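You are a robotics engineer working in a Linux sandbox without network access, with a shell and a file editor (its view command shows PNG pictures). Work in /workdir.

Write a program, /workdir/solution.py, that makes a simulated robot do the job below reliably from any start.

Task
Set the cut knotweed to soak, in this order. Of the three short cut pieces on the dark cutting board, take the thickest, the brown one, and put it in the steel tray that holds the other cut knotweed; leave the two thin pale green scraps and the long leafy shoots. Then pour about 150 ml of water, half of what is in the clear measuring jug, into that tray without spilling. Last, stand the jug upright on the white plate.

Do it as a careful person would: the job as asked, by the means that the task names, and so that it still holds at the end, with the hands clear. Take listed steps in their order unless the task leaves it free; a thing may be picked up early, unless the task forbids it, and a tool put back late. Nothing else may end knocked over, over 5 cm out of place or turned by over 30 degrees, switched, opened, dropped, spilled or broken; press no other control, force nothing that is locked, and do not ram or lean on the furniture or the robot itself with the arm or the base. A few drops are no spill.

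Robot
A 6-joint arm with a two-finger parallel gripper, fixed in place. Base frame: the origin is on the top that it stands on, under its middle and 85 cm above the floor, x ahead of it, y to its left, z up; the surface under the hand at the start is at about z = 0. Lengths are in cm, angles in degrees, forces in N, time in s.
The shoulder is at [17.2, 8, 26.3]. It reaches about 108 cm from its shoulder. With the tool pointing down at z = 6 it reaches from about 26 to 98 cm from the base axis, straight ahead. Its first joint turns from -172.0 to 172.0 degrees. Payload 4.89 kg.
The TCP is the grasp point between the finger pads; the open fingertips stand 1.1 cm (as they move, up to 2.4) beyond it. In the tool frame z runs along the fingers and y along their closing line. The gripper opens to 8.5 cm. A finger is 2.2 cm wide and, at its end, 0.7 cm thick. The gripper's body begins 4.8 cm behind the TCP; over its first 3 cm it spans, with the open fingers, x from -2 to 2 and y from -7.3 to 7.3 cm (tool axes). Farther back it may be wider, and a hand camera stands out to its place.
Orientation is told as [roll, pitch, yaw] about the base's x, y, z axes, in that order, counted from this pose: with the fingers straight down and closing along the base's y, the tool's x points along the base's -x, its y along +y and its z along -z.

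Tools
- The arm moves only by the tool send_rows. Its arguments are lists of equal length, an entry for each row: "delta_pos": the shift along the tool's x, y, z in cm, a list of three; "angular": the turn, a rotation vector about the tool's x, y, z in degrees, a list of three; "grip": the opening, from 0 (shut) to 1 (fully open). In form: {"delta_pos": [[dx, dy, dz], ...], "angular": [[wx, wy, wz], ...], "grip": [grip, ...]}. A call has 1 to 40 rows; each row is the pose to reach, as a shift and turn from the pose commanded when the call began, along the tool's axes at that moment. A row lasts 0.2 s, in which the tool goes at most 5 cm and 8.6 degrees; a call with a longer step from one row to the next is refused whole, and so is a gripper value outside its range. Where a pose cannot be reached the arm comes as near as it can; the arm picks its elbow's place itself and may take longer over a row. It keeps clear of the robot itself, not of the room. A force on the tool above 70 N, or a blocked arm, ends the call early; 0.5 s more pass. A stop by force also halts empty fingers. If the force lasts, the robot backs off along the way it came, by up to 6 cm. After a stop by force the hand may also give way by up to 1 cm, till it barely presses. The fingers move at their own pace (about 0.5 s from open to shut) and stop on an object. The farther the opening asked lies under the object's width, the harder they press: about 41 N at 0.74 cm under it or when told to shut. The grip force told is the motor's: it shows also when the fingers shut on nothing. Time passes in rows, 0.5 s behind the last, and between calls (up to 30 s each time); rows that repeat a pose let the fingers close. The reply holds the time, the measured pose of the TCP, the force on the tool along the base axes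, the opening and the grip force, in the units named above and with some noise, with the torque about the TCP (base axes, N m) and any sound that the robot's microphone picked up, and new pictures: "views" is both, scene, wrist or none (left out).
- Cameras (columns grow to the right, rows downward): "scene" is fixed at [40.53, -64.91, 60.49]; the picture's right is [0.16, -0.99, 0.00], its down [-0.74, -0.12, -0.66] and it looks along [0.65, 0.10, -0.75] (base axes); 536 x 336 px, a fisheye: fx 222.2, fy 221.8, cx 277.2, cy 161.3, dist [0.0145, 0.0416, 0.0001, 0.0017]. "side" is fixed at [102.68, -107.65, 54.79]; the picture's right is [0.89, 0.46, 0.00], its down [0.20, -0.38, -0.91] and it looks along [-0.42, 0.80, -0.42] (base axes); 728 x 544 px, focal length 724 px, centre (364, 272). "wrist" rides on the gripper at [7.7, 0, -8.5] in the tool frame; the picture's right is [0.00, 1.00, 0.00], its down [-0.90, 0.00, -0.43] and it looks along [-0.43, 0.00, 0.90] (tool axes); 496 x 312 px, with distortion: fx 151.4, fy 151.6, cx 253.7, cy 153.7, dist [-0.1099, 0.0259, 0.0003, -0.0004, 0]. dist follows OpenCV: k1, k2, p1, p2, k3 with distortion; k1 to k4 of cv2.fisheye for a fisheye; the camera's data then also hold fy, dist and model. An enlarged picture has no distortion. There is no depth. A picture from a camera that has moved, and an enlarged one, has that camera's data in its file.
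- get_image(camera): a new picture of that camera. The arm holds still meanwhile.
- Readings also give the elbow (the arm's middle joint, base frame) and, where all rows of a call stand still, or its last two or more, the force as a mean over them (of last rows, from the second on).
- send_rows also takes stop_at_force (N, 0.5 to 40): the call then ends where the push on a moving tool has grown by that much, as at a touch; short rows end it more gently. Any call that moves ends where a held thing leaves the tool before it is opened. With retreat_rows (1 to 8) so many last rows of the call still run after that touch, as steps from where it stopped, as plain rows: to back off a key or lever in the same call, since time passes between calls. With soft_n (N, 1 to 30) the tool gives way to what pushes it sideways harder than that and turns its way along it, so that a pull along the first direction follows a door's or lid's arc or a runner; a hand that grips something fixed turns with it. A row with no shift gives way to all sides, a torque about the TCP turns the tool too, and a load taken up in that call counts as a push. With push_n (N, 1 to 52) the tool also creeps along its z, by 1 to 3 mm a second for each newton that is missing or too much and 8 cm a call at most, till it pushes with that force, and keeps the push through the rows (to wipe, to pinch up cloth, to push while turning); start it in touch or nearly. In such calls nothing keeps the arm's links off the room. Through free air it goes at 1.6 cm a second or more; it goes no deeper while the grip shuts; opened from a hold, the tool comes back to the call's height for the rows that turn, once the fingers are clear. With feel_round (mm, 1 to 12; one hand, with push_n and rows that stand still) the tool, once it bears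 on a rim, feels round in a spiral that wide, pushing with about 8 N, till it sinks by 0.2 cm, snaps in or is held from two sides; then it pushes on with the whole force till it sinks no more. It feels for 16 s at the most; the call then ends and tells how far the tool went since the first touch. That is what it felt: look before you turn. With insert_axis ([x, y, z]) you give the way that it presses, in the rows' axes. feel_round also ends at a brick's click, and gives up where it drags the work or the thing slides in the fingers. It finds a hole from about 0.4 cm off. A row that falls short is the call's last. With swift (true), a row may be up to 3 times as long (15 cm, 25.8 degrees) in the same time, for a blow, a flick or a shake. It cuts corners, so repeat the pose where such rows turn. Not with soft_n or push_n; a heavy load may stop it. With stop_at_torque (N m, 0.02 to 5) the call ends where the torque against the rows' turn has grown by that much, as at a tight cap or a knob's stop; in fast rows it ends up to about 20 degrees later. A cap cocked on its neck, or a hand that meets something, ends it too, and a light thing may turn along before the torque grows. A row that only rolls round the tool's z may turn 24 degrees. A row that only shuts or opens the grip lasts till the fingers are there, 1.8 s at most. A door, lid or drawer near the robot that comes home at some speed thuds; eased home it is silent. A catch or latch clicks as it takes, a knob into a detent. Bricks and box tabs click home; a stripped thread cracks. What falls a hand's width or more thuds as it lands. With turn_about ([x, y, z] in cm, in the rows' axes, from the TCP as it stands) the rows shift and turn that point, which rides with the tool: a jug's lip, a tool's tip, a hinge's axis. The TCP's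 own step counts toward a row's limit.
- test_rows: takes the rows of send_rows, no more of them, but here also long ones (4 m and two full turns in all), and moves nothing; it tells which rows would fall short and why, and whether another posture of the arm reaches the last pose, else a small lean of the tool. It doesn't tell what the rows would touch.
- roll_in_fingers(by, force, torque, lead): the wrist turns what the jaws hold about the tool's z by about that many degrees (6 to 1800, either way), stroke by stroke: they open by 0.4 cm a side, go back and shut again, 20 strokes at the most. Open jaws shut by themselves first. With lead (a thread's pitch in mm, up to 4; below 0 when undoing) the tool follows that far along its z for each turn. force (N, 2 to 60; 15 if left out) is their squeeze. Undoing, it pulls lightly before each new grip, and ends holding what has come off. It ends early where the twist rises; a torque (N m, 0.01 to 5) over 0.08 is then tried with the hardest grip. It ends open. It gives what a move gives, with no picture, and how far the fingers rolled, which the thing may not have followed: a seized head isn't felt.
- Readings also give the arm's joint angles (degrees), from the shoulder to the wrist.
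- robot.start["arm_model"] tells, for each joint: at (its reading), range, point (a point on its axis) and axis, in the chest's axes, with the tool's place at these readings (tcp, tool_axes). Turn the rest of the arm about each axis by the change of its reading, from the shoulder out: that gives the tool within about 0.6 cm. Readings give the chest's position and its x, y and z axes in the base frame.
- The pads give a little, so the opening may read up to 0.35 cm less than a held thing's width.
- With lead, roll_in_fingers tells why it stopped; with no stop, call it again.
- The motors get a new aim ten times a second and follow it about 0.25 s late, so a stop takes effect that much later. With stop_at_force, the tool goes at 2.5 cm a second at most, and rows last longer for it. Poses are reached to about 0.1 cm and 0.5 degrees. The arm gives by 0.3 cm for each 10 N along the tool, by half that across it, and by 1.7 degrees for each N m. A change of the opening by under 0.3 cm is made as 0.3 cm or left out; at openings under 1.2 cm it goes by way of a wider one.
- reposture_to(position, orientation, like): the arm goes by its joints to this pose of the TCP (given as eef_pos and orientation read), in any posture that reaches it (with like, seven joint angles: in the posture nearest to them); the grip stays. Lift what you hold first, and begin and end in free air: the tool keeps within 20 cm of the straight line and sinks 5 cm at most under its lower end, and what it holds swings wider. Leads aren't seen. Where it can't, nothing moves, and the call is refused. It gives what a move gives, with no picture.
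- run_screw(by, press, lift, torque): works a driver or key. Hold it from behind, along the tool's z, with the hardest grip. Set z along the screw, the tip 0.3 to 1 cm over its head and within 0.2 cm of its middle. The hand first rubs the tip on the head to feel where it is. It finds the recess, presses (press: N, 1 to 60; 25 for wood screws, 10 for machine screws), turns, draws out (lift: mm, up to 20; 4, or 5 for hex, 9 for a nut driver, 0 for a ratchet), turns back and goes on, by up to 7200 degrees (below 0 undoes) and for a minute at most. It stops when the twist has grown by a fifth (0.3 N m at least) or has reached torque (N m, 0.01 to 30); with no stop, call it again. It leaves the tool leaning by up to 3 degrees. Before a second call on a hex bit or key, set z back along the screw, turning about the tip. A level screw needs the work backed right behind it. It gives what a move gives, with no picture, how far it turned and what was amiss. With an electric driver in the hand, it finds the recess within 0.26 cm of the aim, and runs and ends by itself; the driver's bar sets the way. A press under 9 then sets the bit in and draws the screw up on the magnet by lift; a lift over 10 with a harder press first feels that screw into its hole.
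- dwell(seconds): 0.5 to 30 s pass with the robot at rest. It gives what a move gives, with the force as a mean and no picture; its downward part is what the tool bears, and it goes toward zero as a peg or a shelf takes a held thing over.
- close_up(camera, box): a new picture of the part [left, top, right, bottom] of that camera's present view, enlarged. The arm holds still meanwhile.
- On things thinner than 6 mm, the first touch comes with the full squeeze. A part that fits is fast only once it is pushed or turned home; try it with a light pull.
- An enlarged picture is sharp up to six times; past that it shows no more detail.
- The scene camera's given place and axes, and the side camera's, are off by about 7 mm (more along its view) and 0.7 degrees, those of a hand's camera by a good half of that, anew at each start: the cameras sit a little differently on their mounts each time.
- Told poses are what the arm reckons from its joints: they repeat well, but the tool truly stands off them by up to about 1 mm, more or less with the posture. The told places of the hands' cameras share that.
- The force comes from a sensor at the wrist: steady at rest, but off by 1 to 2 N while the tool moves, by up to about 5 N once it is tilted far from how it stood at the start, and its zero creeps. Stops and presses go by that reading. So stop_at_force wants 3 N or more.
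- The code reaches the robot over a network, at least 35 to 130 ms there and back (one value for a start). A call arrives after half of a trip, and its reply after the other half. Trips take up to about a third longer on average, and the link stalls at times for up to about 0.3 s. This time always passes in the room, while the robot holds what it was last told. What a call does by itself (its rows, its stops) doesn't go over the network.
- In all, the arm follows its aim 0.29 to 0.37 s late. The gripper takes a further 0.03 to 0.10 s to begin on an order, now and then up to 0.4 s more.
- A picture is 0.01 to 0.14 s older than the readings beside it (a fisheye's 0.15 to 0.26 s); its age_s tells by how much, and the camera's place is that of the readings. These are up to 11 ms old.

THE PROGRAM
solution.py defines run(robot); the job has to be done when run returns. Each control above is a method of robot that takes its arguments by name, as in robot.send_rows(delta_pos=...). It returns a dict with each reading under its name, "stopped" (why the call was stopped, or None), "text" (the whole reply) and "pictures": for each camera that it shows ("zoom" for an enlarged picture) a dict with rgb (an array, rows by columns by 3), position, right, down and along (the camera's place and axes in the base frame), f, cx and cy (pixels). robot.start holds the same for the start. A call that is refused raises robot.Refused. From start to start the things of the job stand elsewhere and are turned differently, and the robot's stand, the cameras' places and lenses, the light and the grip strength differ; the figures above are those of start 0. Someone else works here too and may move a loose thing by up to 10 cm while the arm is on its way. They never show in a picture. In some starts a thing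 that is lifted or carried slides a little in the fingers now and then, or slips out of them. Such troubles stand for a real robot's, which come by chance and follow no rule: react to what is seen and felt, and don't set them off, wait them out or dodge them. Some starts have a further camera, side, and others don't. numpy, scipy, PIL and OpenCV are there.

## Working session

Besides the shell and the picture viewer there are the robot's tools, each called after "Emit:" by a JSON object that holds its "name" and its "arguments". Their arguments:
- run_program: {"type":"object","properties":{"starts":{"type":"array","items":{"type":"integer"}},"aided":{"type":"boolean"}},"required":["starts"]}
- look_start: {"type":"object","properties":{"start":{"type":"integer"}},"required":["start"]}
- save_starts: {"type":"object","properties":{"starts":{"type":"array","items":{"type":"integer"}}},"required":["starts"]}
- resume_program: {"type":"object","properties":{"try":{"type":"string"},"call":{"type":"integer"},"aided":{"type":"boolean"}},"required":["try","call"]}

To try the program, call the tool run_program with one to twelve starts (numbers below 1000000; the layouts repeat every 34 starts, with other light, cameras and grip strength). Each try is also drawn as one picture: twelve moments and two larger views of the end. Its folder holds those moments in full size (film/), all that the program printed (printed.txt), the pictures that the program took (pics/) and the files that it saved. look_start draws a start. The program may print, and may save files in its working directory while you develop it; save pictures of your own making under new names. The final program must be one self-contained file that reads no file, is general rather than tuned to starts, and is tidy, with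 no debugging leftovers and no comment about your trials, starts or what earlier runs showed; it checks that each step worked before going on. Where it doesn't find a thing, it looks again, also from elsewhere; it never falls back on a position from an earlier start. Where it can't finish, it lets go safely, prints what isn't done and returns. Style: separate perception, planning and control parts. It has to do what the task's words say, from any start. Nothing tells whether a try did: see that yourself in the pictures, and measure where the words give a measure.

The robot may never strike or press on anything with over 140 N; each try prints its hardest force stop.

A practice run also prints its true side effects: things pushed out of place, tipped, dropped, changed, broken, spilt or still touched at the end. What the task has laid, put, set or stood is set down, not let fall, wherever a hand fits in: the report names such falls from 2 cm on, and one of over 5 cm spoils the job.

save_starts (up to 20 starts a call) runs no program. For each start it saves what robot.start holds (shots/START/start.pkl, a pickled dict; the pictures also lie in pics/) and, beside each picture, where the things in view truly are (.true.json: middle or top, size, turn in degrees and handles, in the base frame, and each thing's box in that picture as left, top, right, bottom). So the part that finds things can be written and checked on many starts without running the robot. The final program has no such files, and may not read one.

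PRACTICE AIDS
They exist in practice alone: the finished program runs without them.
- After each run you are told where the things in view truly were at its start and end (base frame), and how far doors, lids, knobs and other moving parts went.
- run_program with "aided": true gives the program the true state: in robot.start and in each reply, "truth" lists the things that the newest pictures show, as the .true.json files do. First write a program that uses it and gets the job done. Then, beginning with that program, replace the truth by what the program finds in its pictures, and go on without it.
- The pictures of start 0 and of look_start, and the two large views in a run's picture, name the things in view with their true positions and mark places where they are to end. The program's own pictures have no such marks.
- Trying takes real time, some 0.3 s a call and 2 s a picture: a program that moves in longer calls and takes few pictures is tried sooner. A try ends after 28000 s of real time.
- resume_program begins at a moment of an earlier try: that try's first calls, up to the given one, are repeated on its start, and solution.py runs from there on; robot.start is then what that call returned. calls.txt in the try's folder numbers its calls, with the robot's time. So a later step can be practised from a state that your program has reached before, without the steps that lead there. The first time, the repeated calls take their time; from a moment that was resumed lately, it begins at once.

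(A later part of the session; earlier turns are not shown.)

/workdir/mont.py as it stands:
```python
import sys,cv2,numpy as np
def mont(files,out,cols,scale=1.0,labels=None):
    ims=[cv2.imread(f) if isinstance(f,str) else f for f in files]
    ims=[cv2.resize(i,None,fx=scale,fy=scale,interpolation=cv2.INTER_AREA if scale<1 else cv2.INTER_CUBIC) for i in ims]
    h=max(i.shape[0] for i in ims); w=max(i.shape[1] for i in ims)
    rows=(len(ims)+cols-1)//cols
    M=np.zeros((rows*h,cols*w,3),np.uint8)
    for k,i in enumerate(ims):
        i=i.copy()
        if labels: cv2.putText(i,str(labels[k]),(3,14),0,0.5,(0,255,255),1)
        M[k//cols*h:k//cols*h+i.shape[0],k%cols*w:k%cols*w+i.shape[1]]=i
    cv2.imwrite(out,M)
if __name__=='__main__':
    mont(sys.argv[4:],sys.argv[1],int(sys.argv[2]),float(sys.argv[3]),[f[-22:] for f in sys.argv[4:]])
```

View /workdir/v/a.png

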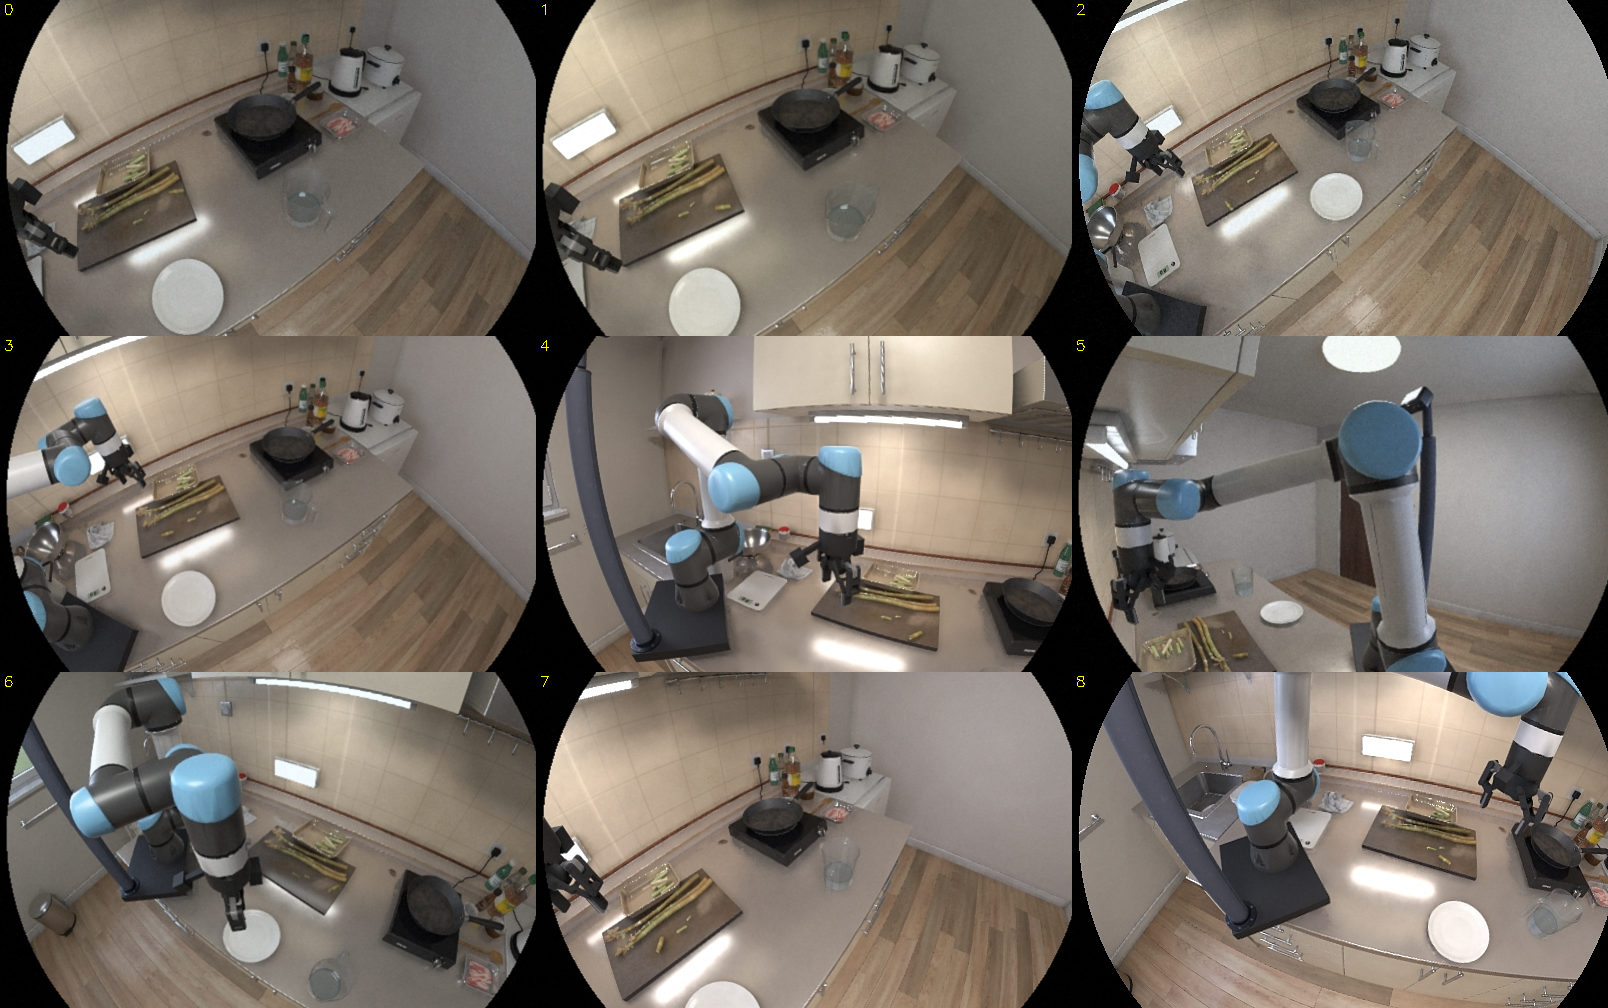

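View /workdir/v/b.png

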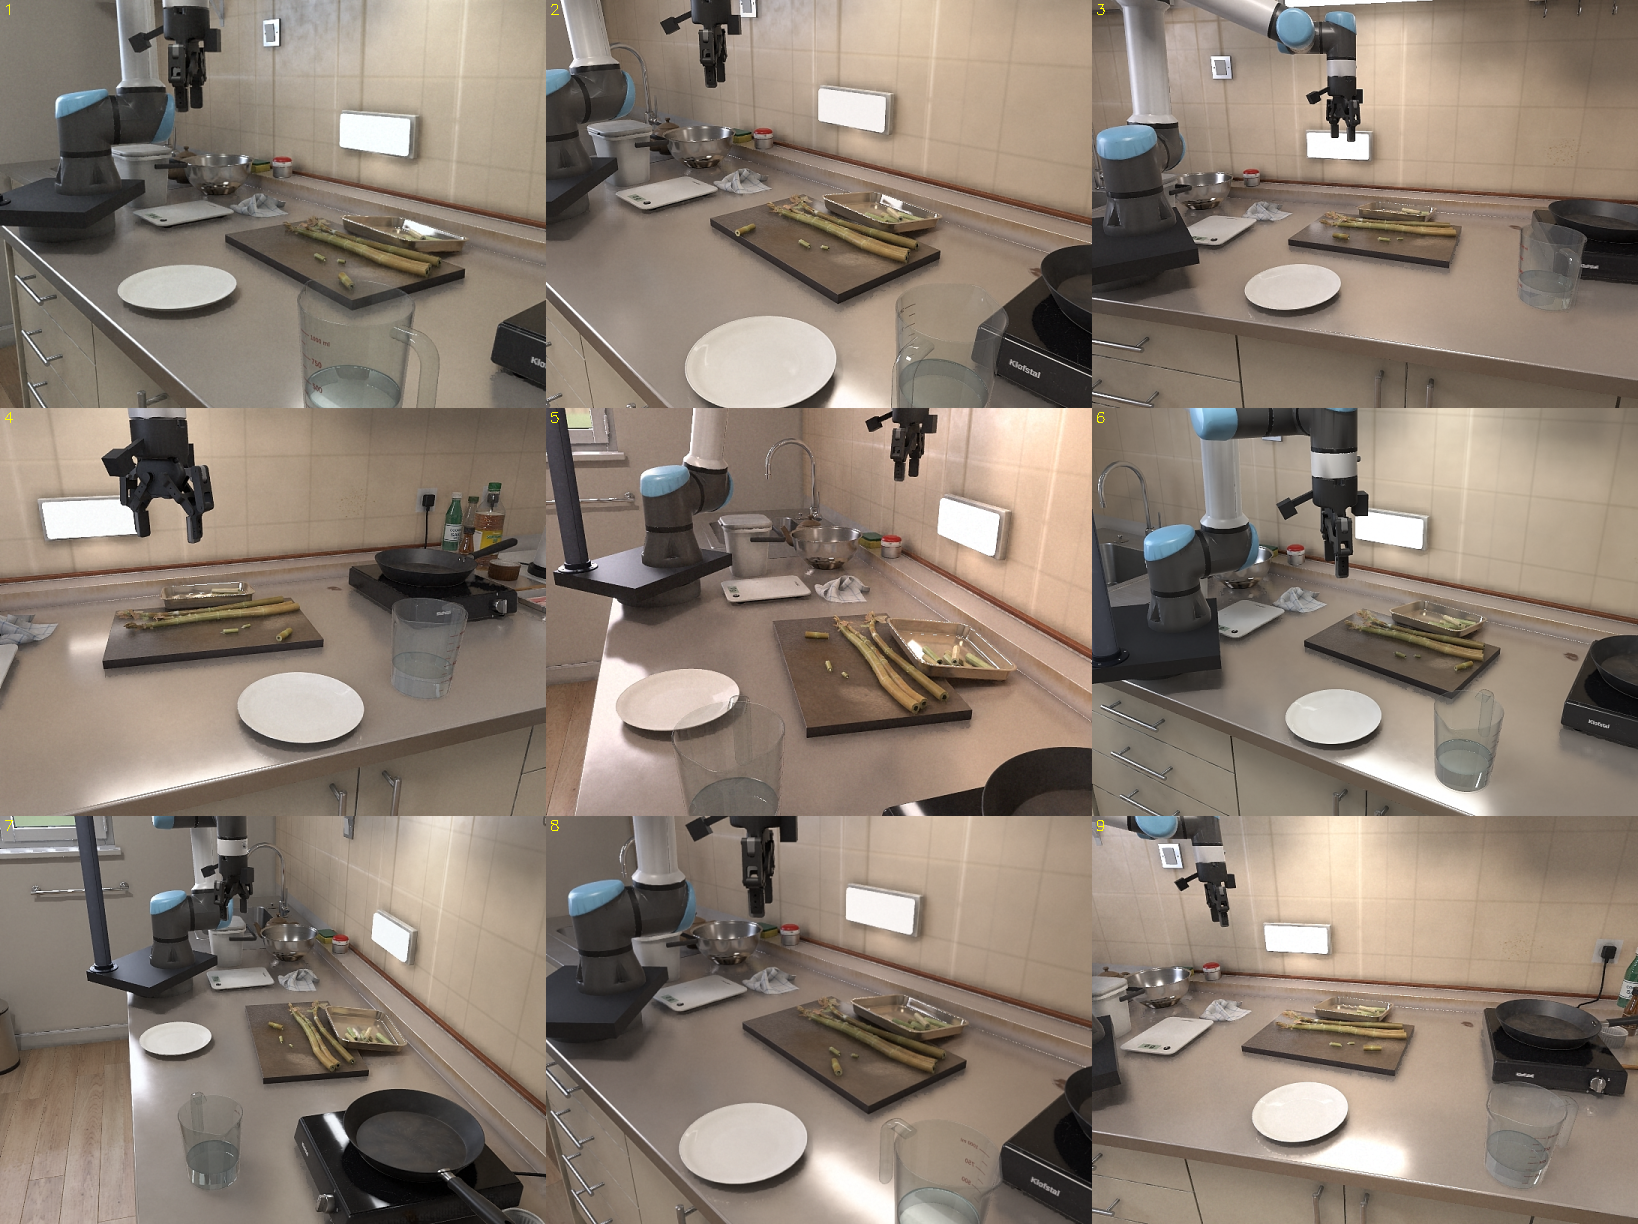

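View /workdir/v/c.png

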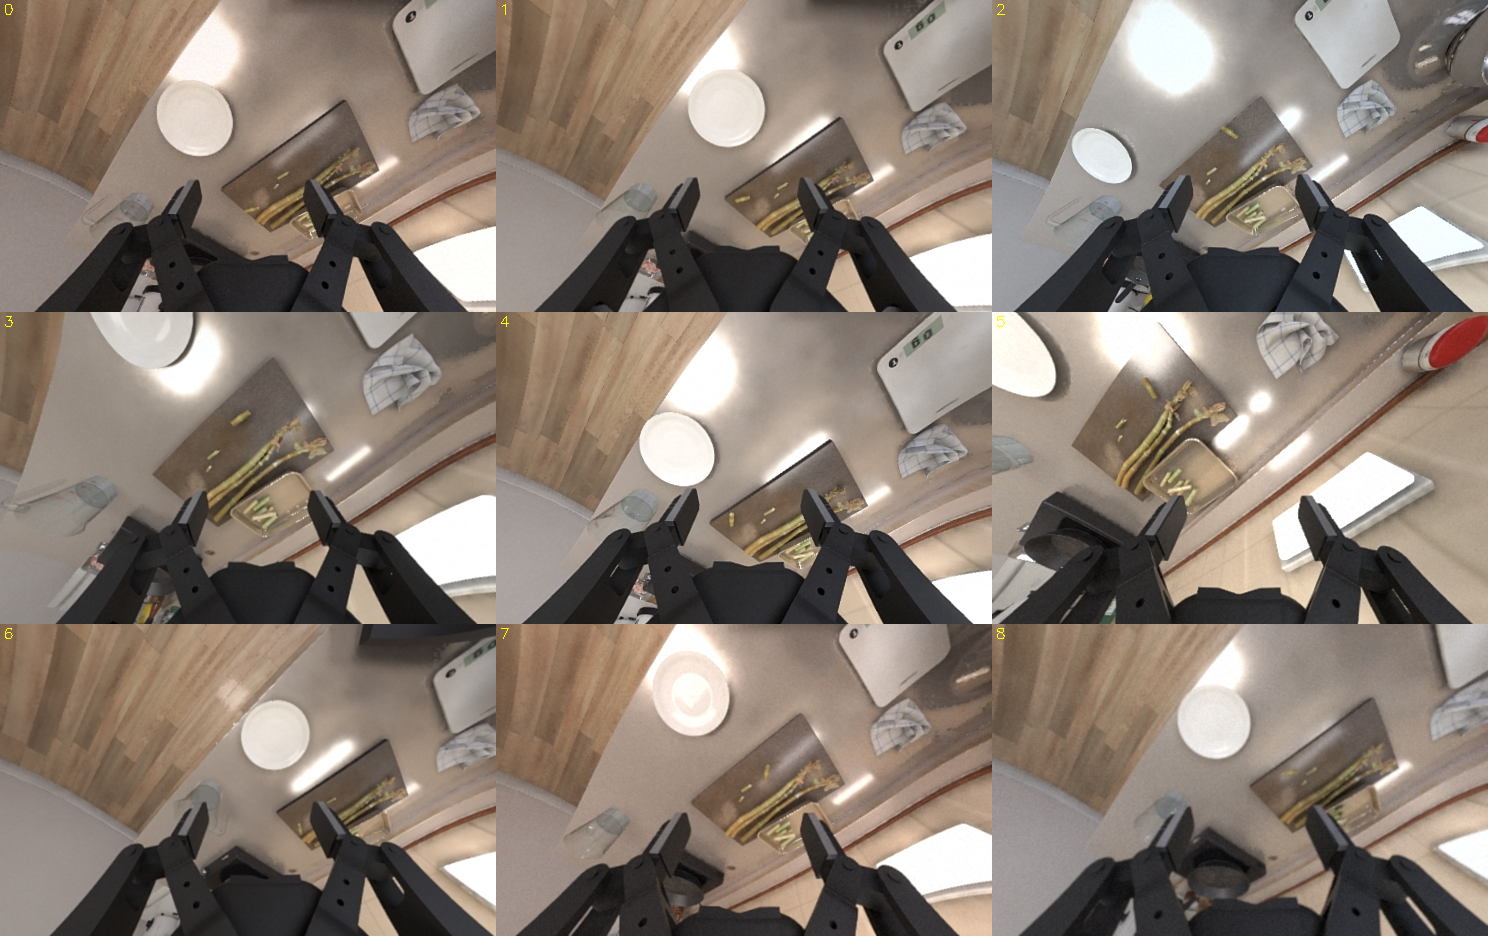

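```bash
cd /workdir; python3 -c "
import pickle,numpy as np
for s in range(34):
    d=pickle.load(open(f'shots/{s}/start.pkl','rb')); P=d['pictures']
    print(s,[(P[c]['rgb'].shape[:2],round(P[c]['f']),P[c]['position'].round().tolist()) for c in ['scene','side']], round(P['wrist']['f']),(P['wrist']['position']-d['eef_pos']).round(1), d['orientation'],d['chest position'], d['arm_model']['point'][0])
"; python3 - <<'E'
import json,glob
names=set()
for f in glob.glob('/workdir/shots/*/pics/*.true.json'):
    for t in json.load(open(f))['things']: names.add((t['name'],tuple(t.keys())))
for n in sorted(names): print(n)
E
```

```text
0 [((336, 536), 222, [41.0, -65.0, 60.0]), ((544, 728), 724, [103.0, -108.0, 55.0])] 151 [-7.7  0.1  8.4] [0.0, 0.0, 0.0] [0.01, -0.01, 26.29] [6.0, 0.0, 0.0]
1 [((336, 536), 222, [41.0, -65.0, 60.0]), ((544, 728), 747, [67.0, -125.0, 38.0])] 151 [-7.8 -0.1  8.4] [-0.1, -0.1, 0.0] [0.01, 0.01, 26.29] [6.0, 0.0, 0.0]
2 [((336, 536), 222, [22.0, -65.0, 76.0]), ((544, 728), 673, [69.0, -117.0, 45.0])] 151 [-7.6 -0.1  8.4] [0.0, 0.0, 0.0] [0.01, -0.01, 26.29] [6.0, 0.0, 0.0]
3 [((336, 536), 222, [22.0, -65.0, 76.0]), ((544, 728), 530, [5.0, -104.0, 42.0])] 151 [-7.8 -0.   8.4] [0.0, 0.0, 0.0] [0.01, 0.0, 26.31] [6.0, 0.0, 0.0]
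4 [((336, 536), 222, [22.0, -64.0, 61.0]), ((544, 728), 607, [-10.0, -73.0, 42.0])] 151 [-7.7 -0.1  8.5] [0.0, 0.0, 0.0] [-0.02, -0.0, 26.31] [6.0, 0.0, 0.0]
5 [((336, 536), 222, [22.0, 49.0, 61.0]), ((544, 728), 704, [102.0, -98.0, 47.0])] 151 [-7.6 -0.1  8.4] [-0.1, 0.0, 0.1] [0.0, -0.0, 26.3] [6.0, 0.0, 0.0]
6 [((336, 536), 222, [40.0, -64.0, 76.0]), ((544, 728), 747, [18.0, -134.0, 68.0])] 151 [-7.6 -0.   8.4] [0.0, 0.0, 0.0] [0.0, 0.02, 26.29] [6.0, 0.0, 0.0]
7 [((336, 536), 222, [23.0, -50.0, 61.0]), ((544, 728), 747, [127.0, -136.0, 75.0])] 151 [-7.6 -0.   8.4] [0.0, 0.0, 0.0] [0.01, -0.01, 26.31] [6.0, 0.0, 0.0]
8 [((336, 536), 222, [5.0, -49.0, 61.0]), ((544, 728), 687, [59.0, -112.0, 53.0])] 151 [-7.7 -0.1  8.4] [-0.2, 0.0, 0.0] [0.0, -0.0, 26.31] [6.0, 0.0, 0.0]
9 [((336, 536), 222, [22.0, -65.0, 76.0]), ((544, 728), 508, [21.0, -107.0, 53.0])] 151 [-7.6 -0.   8.4] [0.0, 0.0, 0.0] [0.01, 0.0, 26.3] [6.0, 0.0, 0.0]
10 [((336, 536), 222, [41.0, -65.0, 60.0]), ((544, 728), 507, [3.0, -98.0, 38.0])] 151 [-7.8 -0.1  8.4] [0.1, -0.1, 0.1] [-0.0, 0.02, 26.31] [6.0, 0.0, 0.0]
11 [((336, 536), 222, [6.0, -50.0, 61.0]), ((544, 728), 693, [72.0, -109.0, 56.0])] 151 [-7.6  0.   8.4] [0.1, 0.1, -0.1] [0.0, 0.01, 26.29] [6.0, 0.0, 0.0]
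12 [((336, 536), 222, [5.0, 49.0, 77.0]), ((544, 728), 747, [95.0, -109.0, 47.0])] 151 [-7.6 -0.1  8.4] [0.0, 0.0, 0.1] [-0.01, 0.0, 26.28] [6.0, 0.0, 0.0]
13 [((336, 536), 222, [40.0, -64.0, 61.0]), ((544, 728), 701, [72.0, -122.0, 54.0])] 151 [-7.7 -0.1  8.4] [0.0, 0.0, 0.0] [-0.0, -0.01, 26.3] [6.0, 0.0, 0.0]
14 [((336, 536), 222, [6.0, -65.0, 76.0]), ((544, 728), 544, [51.0, -121.0, 44.0])] 151 [-7.6  0.1  8.4] [0.0, 0.0, 0.0] [0.01, 0.01, 26.3] [6.0, 0.0, 0.0]
15 [((336, 536), 222, [22.0, -50.0, 76.0]), ((544, 728), 655, [-21.0, -70.0, 42.0])] 151 [-7.8  0.1  8.4] [0.0, -0.1, 0.0] [0.0, -0.01, 26.3] [6.0, 0.0, 0.0]
16 [((336, 536), 222, [6.0, -65.0, 77.0]), ((544, 728), 747, [106.0, -110.0, 48.0])] 151 [-7.7  0.   8.4] [0.1, 0.1, 0.3] [0.01, 0.01, 26.29] [6.0, 0.0, 0.0]
17 [((336, 536), 222, [5.0, -50.0, 60.0]), ((544, 728), 585, [17.0, -107.0, 35.0])] 151 [-7.6  0.1  8.4] [0.0, 0.0, 0.1] [-0.0, 0.01, 26.3] [6.0, 0.0, 0.0]
18 [((336, 536), 222, [23.0, -64.0, 61.0]), ((544, 728), 532, [-15.0, -61.0, 38.0])] 151 [-7.6 -0.   8.4] [0.0, 0.0, 0.0] [-0.0, 0.0, 26.3] [6.0, 0.0, 0.0]
19 [((336, 536), 222, [40.0, -65.0, 60.0]), ((544, 728), 715, [64.0, -109.0, 55.0])] 151 [-7.8 -0.1  8.4] [0.0, -0.1, 0.0] [0.0, -0.01, 26.32] [6.0, 0.0, 0.0]
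20 [((336, 536), 222, [23.0, -65.0, 61.0]), ((544, 728), 687, [129.0, -105.0, 50.0])] 151 [-7.7 -0.1  8.5] [-0.1, 0.0, -0.1] [0.02, 0.01, 26.3] [6.0, 0.0, 0.0]
21 [((336, 536), 222, [6.0, -50.0, 61.0]), ((544, 728), 747, [136.0, -80.0, 59.0])] 151 [-7.6 -0.   8.5] [-0.1, 0.0, 0.0] [-0.01, -0.01, 26.3] [6.0, 0.0, 0.0]
22 [((336, 536), 222, [22.0, -64.0, 61.0]), ((544, 728), 668, [109.0, -102.0, 51.0])] 151 [-7.8 -0.   8.4] [0.0, 0.0, 0.0] [-0.02, -0.01, 26.29] [6.0, 0.0, 0.0]
23 [((336, 536), 222, [23.0, -65.0, 61.0]), ((544, 728), 747, [38.0, -145.0, 70.0])] 151 [-7.8  0.   8.4] [0.0, -0.1, 0.1] [0.01, -0.0, 26.29] [6.0, 0.0, 0.0]
24 [((336, 536), 222, [23.0, -64.0, 61.0]), ((544, 728), 747, [83.0, -118.0, 46.0])] 151 [-7.8  0.   8.4] [0.0, 0.0, 0.0] [-0.0, -0.02, 26.3] [6.0, 0.0, 0.0]
25 [((336, 536), 222, [22.0, -65.0, 60.0]), ((544, 728), 747, [90.0, -127.0, 37.0])] 151 [-7.8 -0.   8.5] [-0.1, 0.1, 0.0] [-0.01, 0.01, 26.31] [6.0, 0.0, 0.0]
26 [((336, 536), 222, [22.0, -65.0, 76.0]), ((544, 728), 686, [82.0, -111.0, 53.0])] 151 [-7.7  0.   8.4] [0.0, 0.0, 0.1] [-0.0, 0.01, 26.3] [6.0, 0.0, 0.0]
27 [((336, 536), 222, [23.0, -64.0, 61.0]), ((544, 728), 490, [23.0, -106.0, 50.0])] 151 [-7.6 -0.   8.4] [0.0, 0.0, 0.0] [-0.0, 0.02, 26.29] [6.0, 0.0, 0.0]
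28 [((336, 536), 222, [22.0, -65.0, 76.0]), ((544, 728), 676, [49.0, -113.0, 54.0])] 151 [-7.6  0.   8.4] [0.0, 0.0, 0.0] [0.0, 0.01, 26.3] [6.0, 0.0, 0.0]
29 [((336, 536), 222, [41.0, -65.0, 61.0]), ((544, 728), 747, [109.0, -110.0, 54.0])] 151 [-7.6 -0.   8.4] [0.1, 0.0, 0.0] [-0.01, -0.01, 26.3] [6.0, 0.0, 0.0]
30 [((336, 536), 222, [40.0, -65.0, 76.0]), ((544, 728), 734, [96.0, -104.0, 41.0])] 151 [-7.7  0.1  8.4] [0.1, 0.1, 0.0] [-0.01, 0.0, 26.31] [6.0, 0.0, 0.0]
31 [((336, 536), 222, [40.0, -65.0, 76.0]), ((544, 728), 677, [83.0, -114.0, 50.0])] 151 [-7.7 -0.1  8.4] [0.0, 0.0, 0.0] [-0.03, 0.0, 26.32] [6.0, 0.0, 0.0]
32 [((336, 536), 222, [22.0, -65.0, 60.0]), ((544, 728), 598, [48.0, -108.0, 56.0])] 151 [-7.8  0.1  8.4] [-0.1, -0.1, 0.0] [-0.01, -0.01, 26.29] [6.0, 0.0, 0.0]
33 [((336, 536), 222, [40.0, -65.0, 76.0]), ((544, 728), 665, [84.0, -109.0, 55.0])] 151 [-7.7 -0.1  8.4] [0.0, 0.0, 0.0] [0.01, 0.01, 26.3] [6.0, 0.0, 0.0]
('butt end of the slender knotweed shoot', ('name', 'centre', 'size', 'yaw', 'tilt', 'foot_top_z', 'box'))
('butt end of the stout knotweed shoot', ('name', 'centre', 'size', 'yaw', 'tilt', 'foot_top_z', 'box'))
('cutting board', ('name', 'centre', 'size', 'yaw', 'tilt', 'foot_top_z', 'box'))
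('dial', ('name', 'centre', 'moves', 'axis', 'pivot', 'now', 'shut_open'))
('dial', ('name', 'centre', 'moves', 'axis', 'pivot', 'now', 'shut_open', 'box'))
('dish cloth', ('name', 'centre', 'corners', 'top_z', 'own_corners', 'lies_open', 'box'))
('fifth length of the slender knotweed shoot', ('name', 'centre', 'size', 'yaw', 'tilt', 'foot_top_z'))
('fifth length of the slender knotweed shoot', ('name', 'centre', 'size', 'yaw', 'tilt', 'foot_top_z', 'box'))
('fifth length of the split knotweed shoot', ('name', 'centre', 'size', 'yaw', 'tilt', 'foot_top_z'))
('fifth length of the split knotweed shoot', ('name', 'centre', 'size', 'yaw', 'tilt', 'foot_top_z', 'box'))
('fifth length of the stout knotweed shoot', ('name', 'centre', 'size', 'yaw', 'tilt', 'foot_top_z'))
('fifth length of the stout knotweed shoot', ('name', 'centre', 'size', 'yaw', 'tilt', 'foot_top_z', 'box'))
('food waste caddy lid', ('name', 'centre', 'handles', 'moves', 'axis', 'pivot', 'now', 'shut_open'))
('food waste caddy lid', ('name', 'centre', 'handles', 'moves', 'axis', 'pivot', 'now', 'shut_open', 'box'))
('fourth length of the slender knotweed shoot', ('name', 'centre', 'size', 'yaw', 'tilt', 'foot_top_z'))
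('fourth length of the slender knotweed shoot', ('name', 'centre', 'size', 'yaw', 'tilt', 'foot_top_z', 'box'))
('fourth length of the split knotweed shoot', ('name', 'centre', 'size', 'yaw', 'tilt', 'foot_top_z'))
('fourth length of the split knotweed shoot', ('name', 'centre', 'size', 'yaw', 'tilt', 'foot_top_z', 'box'))
('fourth length of the stout knotweed shoot', ('name', 'centre', 'size', 'yaw', 'tilt', 'foot_top_z'))
('fourth length of the stout knotweed shoot', ('name', 'centre', 'size', 'yaw', 'tilt', 'foot_top_z', 'box'))
('kitchen scale', ('name', 'centre', 'size', 'yaw', 'tilt', 'foot_top_z', 'box'))
('kitchen scale tare button', ('name', 'centre', 'handles', 'moves', 'axis', 'now', 'shut_open'))
('kitchen scale tare button', ('name', 'centre', 'handles', 'moves', 'axis', 'now', 'shut_open', 'box'))
('kitchen timer', ('name', 'centre', 'size', 'yaw', 'tilt', 'foot_top_z', 'box'))
('knotweed piece', ('name', 'centre', 'size', 'yaw', 'tilt', 'foot_top_z'))
('knotweed piece', ('name', 'centre', 'size', 'yaw', 'tilt', 'foot_top_z', 'box'))
('knotweed stub', ('name', 'centre', 'size', 'yaw', 'tilt', 'foot_top_z'))
('knotweed stub', ('name', 'centre', 'size', 'yaw', 'tilt', 'foot_top_z', 'box'))
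('leafy tip of the slender knotweed shoot', ('name', 'centre', 'size', 'yaw', 'tilt', 'foot_top_z'))
('leafy tip of the slender knotweed shoot', ('name', 'centre', 'size', 'yaw', 'tilt', 'foot_top_z', 'box'))
('leafy tip of the split knotweed shoot', ('name', 'centre', 'size', 'yaw', 'tilt', 'foot_top_z', 'box'))
('leafy tip of the stout knotweed shoot', ('name', 'centre', 'size', 'yaw', 'tilt', 'foot_top_z'))
('leafy tip of the stout knotweed shoot', ('name', 'centre', 'size', 'yaw', 'tilt', 'foot_top_z', 'box'))
('measuring jug', ('name', 'centre', 'size', 'yaw', 'tilt', 'foot_top_z', 'handles', 'box'))
('second length of the slender knotweed shoot', ('name', 'centre', 'size', 'yaw', 'tilt', 'foot_top_z', 'box'))
('second length of the stout knotweed shoot', ('name', 'centre', 'size', 'yaw', 'tilt', 'foot_top_z', 'box'))
('side plate', ('name', 'centre', 'size', 'yaw', 'tilt', 'foot_top_z', 'box'))
('sixth length of the slender knotweed shoot', ('name', 'centre', 'size', 'yaw', 'tilt', 'foot_top_z'))
('sixth length of the slender knotweed shoot', ('name', 'centre', 'size', 'yaw', 'tilt', 'foot_top_z', 'box'))
('sixth length of the stout knotweed shoot', ('name', 'centre', 'size', 'yaw', 'tilt', 'foot_top_z'))
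('sixth length of the stout knotweed shoot', ('name', 'centre', 'size', 'yaw', 'tilt', 'foot_top_z', 'box'))
('steel mixing bowl', ('name', 'centre', 'size', 'yaw', 'tilt', 'foot_top_z', 'box'))
('steel tray', ('name', 'centre', 'size', 'yaw', 'tilt', 'foot_top_z', 'box'))
('thin knotweed offcut', ('name', 'centre', 'size', 'yaw', 'tilt', 'foot_top_z'))
('thin knotweed offcut', ('name', 'centre', 'size', 'yaw', 'tilt', 'foot_top_z', 'box'))
('third length of the slender knotweed shoot', ('name', 'centre', 'size', 'yaw', 'tilt', 'foot_top_z'))
('third length of the slender knotweed shoot', ('name', 'centre', 'size', 'yaw', 'tilt', 'foot_top_z', 'box'))
('third length of the split knotweed shoot', ('name', 'centre', 'size', 'yaw', 'tilt', 'foot_top_z', 'box'))
('third length of the stout knotweed shoot', ('name', 'centre', 'size', 'yaw', 'tilt', 'foot_top_z', 'box'))
```

Emit:
{"name": "look_start", "arguments": {"start": 4}}

```text
time_s: 0.0
eef_pos: [41.29, -29.63, 28.57]
orientation: [0.0, 0.0, 0.0]
ft_force: [0.0, 0.0, 0.0]
torque: [0.0, 0.0, 0.0]
opening: 8.53
grip_force: 0.0
joint angles: [-56.9, -2.3, 0.0, 116.4, 114.1, 90.0, -56.9]
elbow: [5.61, 1.81, 68.8]
chest position: [-0.02, -0.0, 26.31]
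chest axes: [[1.0, 0.0, 0.0], [0.0, 1.0, 0.0], [0.0, 0.0, 1.0]]
pictures: runs/003_start4/pics/000_scene.png, runs/003_start4/pics/000_wrist.png, runs/003_start4/pics/000_side.png
```

```bash
cd /workdir; mkdir -p dev; cat > dev/base.py <<'E'
import numpy as np, cv2, pickle, time
from scipy.spatial.transform import Rotation as Rot
R0=np.diag([-1.,1.,-1.])
def rot(axis,deg): return Rot.from_rotvec(np.radians(deg)*np.asarray(axis,float)/np.linalg.norm(axis)).as_matrix()
def pose_of(r): return np.array(r['eef_pos'],float), Rot.from_euler('xyz',r['orientation'],degrees=True).as_matrix()@R0
def down(yaw): return rot([0,0,1],yaw)@R0
class Arm:
    def __init__(s,robot):
        s.r=robot; s.last=robot.start; s.p,s.R=pose_of(robot.start); s.g=1.0; s.n=0
    def sync(s): s.p,s.R=pose_of(s.last)
    def rows(s,poses,grips=None,**kw):
        for i in range(0,len(poses),40):
            ch=poses[i:i+40]
            dp=[(s.R.T@(p-s.p)).tolist() for p,R in ch]
            an=[Rot.from_matrix(s.R.T@R).as_rotvec(degrees=True).tolist() for p,R in ch]
            g=[s.g]*len(ch) if grips is None else list(grips[i:i+40])
            s.last=s.r.send_rows(delta_pos=dp,angular=an,grip=g,**kw)
            s.p,s.R=ch[-1]; s.g=g[-1]
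            if s.last['stopped']:
                print('STOPPED',s.last['stopped']); s.sync(); break
        return s.last
    def move(s,p,R=None,v=3.,w=6.,hold=0,**kw):
        p=np.array(p,float); R=s.R if R is None else R
        rv=Rot.from_matrix(R@s.R.T).as_rotvec()
        n=int(max(1,np.ceil(np.linalg.norm(p-s.p)/v),np.ceil(np.degrees(np.linalg.norm(rv))/w)))
        P=[(s.p+(p-s.p)*t,Rot.from_rotvec(rv*t).as_matrix()@s.R) for t in np.arange(1,n+1)/n]
        return s.rows(P+[P[-1]]*hold,**kw)
    def grip(s,g,n=3,**kw):
        return s.rows([(s.p,s.R)]*n,[g]*n,**kw)
    def save(s,name,r):
        d={k:v for k,v in r.items()}
        pickle.dump(d,open(name+'.pkl','wb'))
        return r
    def pic(s,cam,name): return s.save(name,s.r.get_image(camera=cam))
    def zoom(s,cam,box,name): return s.save(name,s.r.close_up(camera=cam,box=[int(b) for b in box]))
def project(c,P):
    P=np.atleast_2d(np.asarray(P,float))-c['position']
    x,y,z=P@c['right'],P@c['down'],P@c['along']
    m=c.get('model'); 
    if m=='fisheye':
        r=np.hypot(x,y); th=np.arctan2(r,z); k=c['dist']; td=th*(1+k[0]*th**2+k[1]*th**4+k[2]*th**6+k[3]*th**8)
        a,b=x/np.maximum(r,1e-9)*td,y/np.maximum(r,1e-9)*td
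    else:
        a,b=x/z,y/z
        if m=='radial':
            k=c['dist']; r2=a*a+b*b; g=1+k[0]*r2+k[1]*r2**2+k[4]*r2**3
            a,b=a*g+2*k[2]*a*b+k[3]*(r2+2*a*a), b*g+k[2]*(r2+2*b*b)+2*k[3]*a*b
    return np.stack([c['f']*a+c['cx'],c.get('fy',c['f'])*b+c['cy']],-1)
def truth(r,name):
    T=r['truth']; T=T['things'] if isinstance(T,dict) else T
    for t in T:
        if t['name']==name: return t
def brief(r): return {k:r.get(k) for k in ['time_s','eef_pos','orientation','ft_force','torque','opening','grip_force','stopped']}
E
cat > dev/p1.py <<'E'
def run(robot):
    A=Arm(robot)
    print(robot.start['truth'])
    print(dir(robot))
    for t in (0.5,1,3,10,10,30):
        r=robot.dwell(seconds=t); print(t,brief(r))
    print(r['text']); print(r.keys())
    A.zoom('side',[140,390,380,544],'s_jug')
    A.zoom('side',[440,220,620,340],'s_tray')
    A.move([58,-22,30],down(-51)); print(brief(A.last))
    A.pic('wrist','w1')
    A.move([72,-10,25],down(0)); print(brief(A.last))
    r=A.pic('wrist','w2')
    A.zoom('wrist',[150,30,350,200],'w2z')
    A.move([60,-30,30],down(0))
    A.move([66,-66,28],down(-40)); print(brief(A.last), A.last['text'])
    r=A.pic('wrist','w3')
    c=r['pictures']['wrist']; u=project(c,[71.5,-68.4,8])[0]
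    r=A.zoom('wrist',[u[0]-60,u[1]-50,u[0]+60,u[1]+50],'w3z'); print(r['text']); print({k:(v if k!='rgb' else v.shape) for k,v in r['pictures']['zoom'].items()})
    for t in (0.5,1,3,10,10,30):
        r=robot.dwell(seconds=t); print(t,brief(r))
E
cat dev/base.py dev/p1.py > solution.py
```

```text
(no output)
```

Emit:
{"name": "run_program", "arguments": {"starts": [0], "aided": true}}

```text
start 0: the program ran to its end; ended at 128 s after 23 calls; force stops 0; side effects: none; picture: runs/004_start0/film.png
truly, at the start (base frame, cm): knotweed piece middle [71.9, -26.2, 2.6], turned -68.0 degrees; steel tray middle [75.5, 0.5, 2.6], turned -53.0 degrees; measuring jug middle [71.5, -68.4, 7.3], turned -130.0 degrees; side plate middle [42.1, -41.0, 1.0], turned 87.0 degrees; thin knotweed offcut middle [58.2, -16.9, 2.3], turned 126.0 degrees; knotweed stub middle [62.4, -18.6, 2.3], turned 143.0 degrees; cutting board middle [60.9, -10.7, 1.0], turned -51.0 degrees; fifth length of the stout knotweed shoot middle [58.5, -5.1, 2.7], turned 140.0 degrees; fourth length of the stout knotweed shoot middle [61.9, -8.3, 2.8], turned 133.0 degrees; third length of the stout knotweed shoot middle [65.2, -12.1, 2.8], turned 130.0 degrees; leafy tip of the slender knotweed shoot middle [55.6, -1.2, 3.4], turned 159.0 degrees; sixth length of the stout knotweed shoot middle [54.9, -1.9, 2.6], turned 136.0 degrees; second length of the stout knotweed shoot middle [68.5, -16.3, 2.8], turned 127.0 degrees; sixth length of the slender knotweed shoot middle [58.7, -3.0, 2.6], turned 152.0 degrees; fourth length of the slender knotweed shoot middle [62.5, -6.4, 2.5], turned 135.0 degrees; fifth length of the slender knotweed shoot middle [60.4, -4.2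, 2.5], turned 135.0 degrees
truly, at the end (base frame, cm): knotweed piece middle [71.9, -26.2, 2.6], turned -68.0 degrees; steel tray middle [75.5, 0.5, 2.6], turned -53.0 degrees; measuring jug middle [71.5, -68.4, 7.3], turned -130.0 degrees; side plate middle [42.1, -41.0, 1.0], turned 87.0 degrees
truly, parts that move: induction plate heat dial turns from 210 (shut) to 0 (open) degrees: 210 at the start, 210 to 210 on the way, 210 at the end
force': 0.1, 'stopped': None}
{'time_s': 63.6, 'eef_pos': [71.99, -9.99, 24.97], 'orientation': [-0.1, 0.0, 0.0], 'ft_force': [-0.1, 0.0, -0.2], 'torque': [0.0, -0.02, 0.0], 'opening': 8.51, 'grip_force': 0.2, 'stopped': None}
{'time_s': 69.5, 'eef_pos': [65.83, -65.37, 28.04], 'orientation': [-0.2, -0.2, -39.5], 'ft_force': [0.3, -0.3, 0.1], 'torque': [0.06, 0.03, 0.0], 'opening': 8.51, 'grip_force': 0.0, 'stopped': None} time_s: 69.5
eef_pos: [65.83, -65.37, 28.04]
orientation: [-0.2, -0.2, -39.5]
ft_force: [0.3, -0.3, 0.1]
torque: [0.06, 0.03, 0.0]
opening: 8.51
grip_force: 0.0
joint angles: [-56.2, 71.0, 0.0, 1.2, 72.4, 90.1, -16.7]
elbow: [28.9, -33.0, 40.19]
out of reach, approached as far as the arm can: row 13 (row 13: joint 3 at its end (1 is at the shoulder); short by 0.7 cm and 1.0 degrees)
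joints allow a turn about the tool's z of: [190.0, -150.0]
chest position: [0.01, -0.01, 26.29]
chest axes: [[1.0, -0.0001, 0.0], [0.0001, 1.0, 0.0], [0.0, 0.0, 1.0]]
3.02 times; it has an f, cx and cy of its own
{'position': array([ 59.82, -60.36,  36.42]), 'right': array([ 0.6351,  0.7724, -0.0027]), 'down': array([ 0.697 , -0.5716,  0.433 ]), 'along': array([ 0.333 , -0.2769, -0.9014]), 'f': 457.1, 'cx': 230.7, 'cy': 151.7, 'age_s': 0.034, 'rgb': (312, 496, 3)}
0.5 {'time_s': 70.8, 'eef_pos': [65.83, -65.32, 28.03], 'orientation': [-0.2, -0.1, -39.4], 'ft_force': [0.3, -0.1, 0.2], 'torque': [0.02, 0.03, 0.01], 'opening': 8.51, 'grip_force': 0.0, 'stopped': None}
1 {'time_s': 72.4, 'eef_pos': [65.83, -65.32, 28.03], 'orientation': [-0.2, -0.1, -39.4], 'ft_force': [0.5, 0.1, 0.2], 'torque': [0.0, 0.05, 0.01], 'opening': 8.51, 'grip_force': 0.1, 'stopped': None}
3 {'time_s': 76.0, 'eef_pos': [65.83, -65.32, 28.03], 'orientation': [-0.2, -0.1, -39.4], 'ft_force': [0.2, -0.1, 0.2], 'torque': [0.02, 0.02, 0.01], 'opening': 8.51, 'grip_force': 0.1, 'stopped': None}
10 {'time_s': 86.6, 'eef_pos': [65.83, -65.32, 28.03], 'orientation': [-0.2, -0.1, -39.4], 'ft_force': [0.3, 0.2, 0.0], 'torque': [-0.02, 0.04, 0.0], 'opening': 8.51, 'grip_force': 0.0, 'stopped': None}
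10 {'time_s': 97.2, 'eef_pos': [65.83, -65.32, 28.03], 'orientation': [-0.2, -0.1, -39.4], 'ft_force': [0.3, -0.2, 0.1], 'torque': [0.04, 0.03, 0.0], 'opening': 8.51, 'grip_force': 0.0, 'stopped': None}
30 {'time_s': 127.8, 'eef_pos': [65.83, -65.32, 28.03], 'orientation': [-0.2, -0.1, -39.4], 'ft_force': [0.5, 0.0, 0.0], 'torque': [0.02, 0.06, 0.0], 'opening': 8.51, 'grip_force': 0.0, 'stopped': None}
```

```bash
cd /workdir; ls -R runs/004_start0 | head -50; grep -v "^\[{'name\|^{'time_s': 0.0, 'things" runs/004_start0/printed.txt | cut -c1-600 | head -30; cat runs/004_start0/calls.txt | cut -c1-150| head -30
```

```text
runs/004_start0:
calls.txt
film
film.png
pics
printed.txt
s_jug.pkl
s_tray.pkl
solution.py
w1.pkl
w2.pkl
w2z.pkl
w3.pkl
w3z.pkl

runs/004_start0/film:
00_0s.png
01_6s.png
02_17s.png
03_27s.png
04_58s.png
05_64s.png
06_70s.png
07_76s.png
08_87s.png
09_97s.png
10_128s.png
11_128s.png

runs/004_start0/pics:
000_scene.json
000_scene.png
000_side.json
000_side.png
000_wrist.json
000_wrist.png
011_zoom.json
011_zoom.png
012_zoom.json
012_zoom.png
014_wrist.json
014_wrist.png
017_wrist.json
017_wrist.png
018_zoom.json
018_zoom.png
022_wrist.json
022_wrist.png
023_zoom.json
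023_zoom.png
['Refused', '__class__', '__delattr__', '__dict__', '__dir__', '__doc__', '__eq__', '__firstlineno__', '__format__', '__ge__', '__getattr__', '__getattribute__', '__getstate__', '__gt__', '__hash__', '__init__', '__init_subclass__', '__le__', '__lt__', '__module__', '__ne__', '__new__', '__reduce__', '__reduce_ex__', '__repr__', '__setattr__', '__sizeof__', '__static_attributes__', '__str__', '__subclasshook__', '__weakref__', '_answer', '_n', 'start']
0.5 {'time_s': 1.1, 'eef_pos': [40.99, -26.0, 31.37], 'orientation': [0.0, 0.0, 0.0], 'ft_force': [0.0, 0.0, -0.1], 'torque': [0.0, -0.01, 0.0], 'opening': 8.51, 'grip_force': 0.1, 'stopped': None}
1 {'time_s': 2.7, 'eef_pos': [40.99, -26.0, 31.37], 'orientation': [0.0, 0.0, 0.0], 'ft_force': [0.1, 0.0, 0.0], 'torque': [0.0, -0.01, 0.01], 'opening': 8.51, 'grip_force': 0.1, 'stopped': None}
3 {'time_s': 6.3, 'eef_pos': [40.99, -26.0, 31.37], 'orientation': [0.0, 0.0, 0.0], 'ft_force': [-0.1, 0.2, 0.0], 'torque': [-0.03, -0.01, -0.01], 'opening': 8.51, 'grip_force': 0.0, 'stopped': None}
10 {'time_s': 16.9, 'eef_pos': [40.99, -26.0, 31.37], 'orientation': [0.0, 0.0, 0.0], 'ft_force': [0.2, 0.1, 0.1], 'torque': [-0.02, 0.03, 0.0], 'opening': 8.51, 'grip_force': 0.2, 'stopped': None}
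10 {'time_s': 27.5, 'eef_pos': [40.99, -26.0, 31.37], 'orientation': [0.0, 0.0, 0.0], 'ft_force': [0.0, -0.1, -0.1], 'torque': [0.01, -0.01, 0.0], 'opening': 8.51, 'grip_force': 0.0, 'stopped': None}
30 {'time_s': 58.1, 'eef_pos': [40.99, -26.0, 31.37], 'orientation': [0.0, 0.0, 0.0], 'ft_force': [-0.1, 0.1, 0.0], 'torque': [-0.01, -0.02, -0.01], 'opening': 8.51, 'grip_force': 0.0, 'stopped': None}
time_s: 58.1
eef_pos: [40.99, -26.0, 31.37]
orientation: [0.0, 0.0, 0.0]
ft_force: [-0.1, 0.1, 0.0]
mean force: [-0.04, 0.02, -0.1]
torque: [-0.01, -0.02, -0.01]
opening: 8.51
grip_force: 0.0
joint angles: [-54.5, -7.5, 0.0, 116.6, 109.2, 90.0, -54.5]
elbow: [3.39, 4.9, 68.4]
chest position: [0.01, -0.01, 26.29]
chest axes: [[1.0, 0.0, 0.0], [0.0, 1.0, 0.0], [0.0, 0.0, 1.0]]
dict_keys(['stopped', 'text', 'time_s', 'eef_pos', 'orientation', 'ft_force', 'mean force', 'torque', 'opening', 'grip_force', 'joint angles', 'elbow', 'chest position', 'chest axes', 'truth', 'pictures'])
{'time_s': 60.8, 'eef_pos': [57.99, -21.96, 30.0], 'orientation': [-0.3, 0.0, -51.0], 'ft_force': [0.3, 0.2, -0.5], 'torque': [-0.04, 0.03, -0.01], 'opening': 8.51, 'grip_force': 0.1, 'stopped': None}
{'time_s': 63.6, 'eef_pos': [71.99, -9.99, 24.97], 'orientation': [-0.1, 0.0, 0.0], 'ft_force': [-0.1, 0.0, -0.2], 'torque': [0.0, -0.02, 0.0], 'opening': 8.51, 'grip_force': 0.2, 'stopped': None}
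{'time_s': 69.5, 'eef_pos': [65.83, -65.37, 28.04], 'orientation': [-0.2, -0.2, -39.5], 'ft_force': [0.3, -0.3, 0.1], 'torque': [0.06, 0.03, 0.0], 'opening': 8.51, 'grip_force': 0.0, 'stopped': None} time_s: 69.5
eef_pos: [65.83, -65.37, 28.04]
orientation: [-0.2, -0.2, -39.5]
ft_force: [0.3, -0.3, 0.1]
torque: [0.06, 0.03, 0.0]
opening: 8.51
grip_force: 0.0
joint angles: [-56.2, 71.0, 0.0, 1.2, 72.4, 90.1, -16.7]
1 1.1 s dwell
2 2.7 s dwell
3 6.3 s dwell
4 16.9 s dwell
5 27.5 s dwell
6 58.1 s dwell
7 58.1 s close_up
8 58.2 s close_up
9 60.8 s send_rows
10 60.9 s get_image
11 63.6 s send_rows
12 63.6 s get_image
13 63.8 s close_up
14 66.2 s send_rows
15 69.5 s send_rows
16 69.6 s get_image
17 69.7 s close_up
18 70.8 s dwell
19 72.4 s dwell
20 76.0 s dwell
21 86.6 s dwell
22 97.2 s dwell
23 127.8 s dwell
```

```bash
cd /workdir; python3 mont.py v/a.png 3 1.1 runs/004_start0/pics/01[1-8]*.png runs/004_start0/pics/02*.png; cat runs/004_start0/pics/01[12]_zoom.json
```

```text
{"position": [102.68, -107.65, 54.79], "right": [0.8861, 0.4635, 0.0], "down": [0.1969, -0.3765, -0.9053], "along": [-0.4196, 0.8022, -0.4249], "f": 2194.5, "cx": 679.5, "cy": -281.1, "age_s": 0.09}{"position": [102.68, -107.65, 54.79], "right": [0.8861, 0.4635, 0.0], "down": [0.1969, -0.3765, -0.9053], "along": [-0.4196, 0.8022, -0.4249], "f": 2926.0, "cx": -307.4, "cy": 239.6, "age_s": 0.068}
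```

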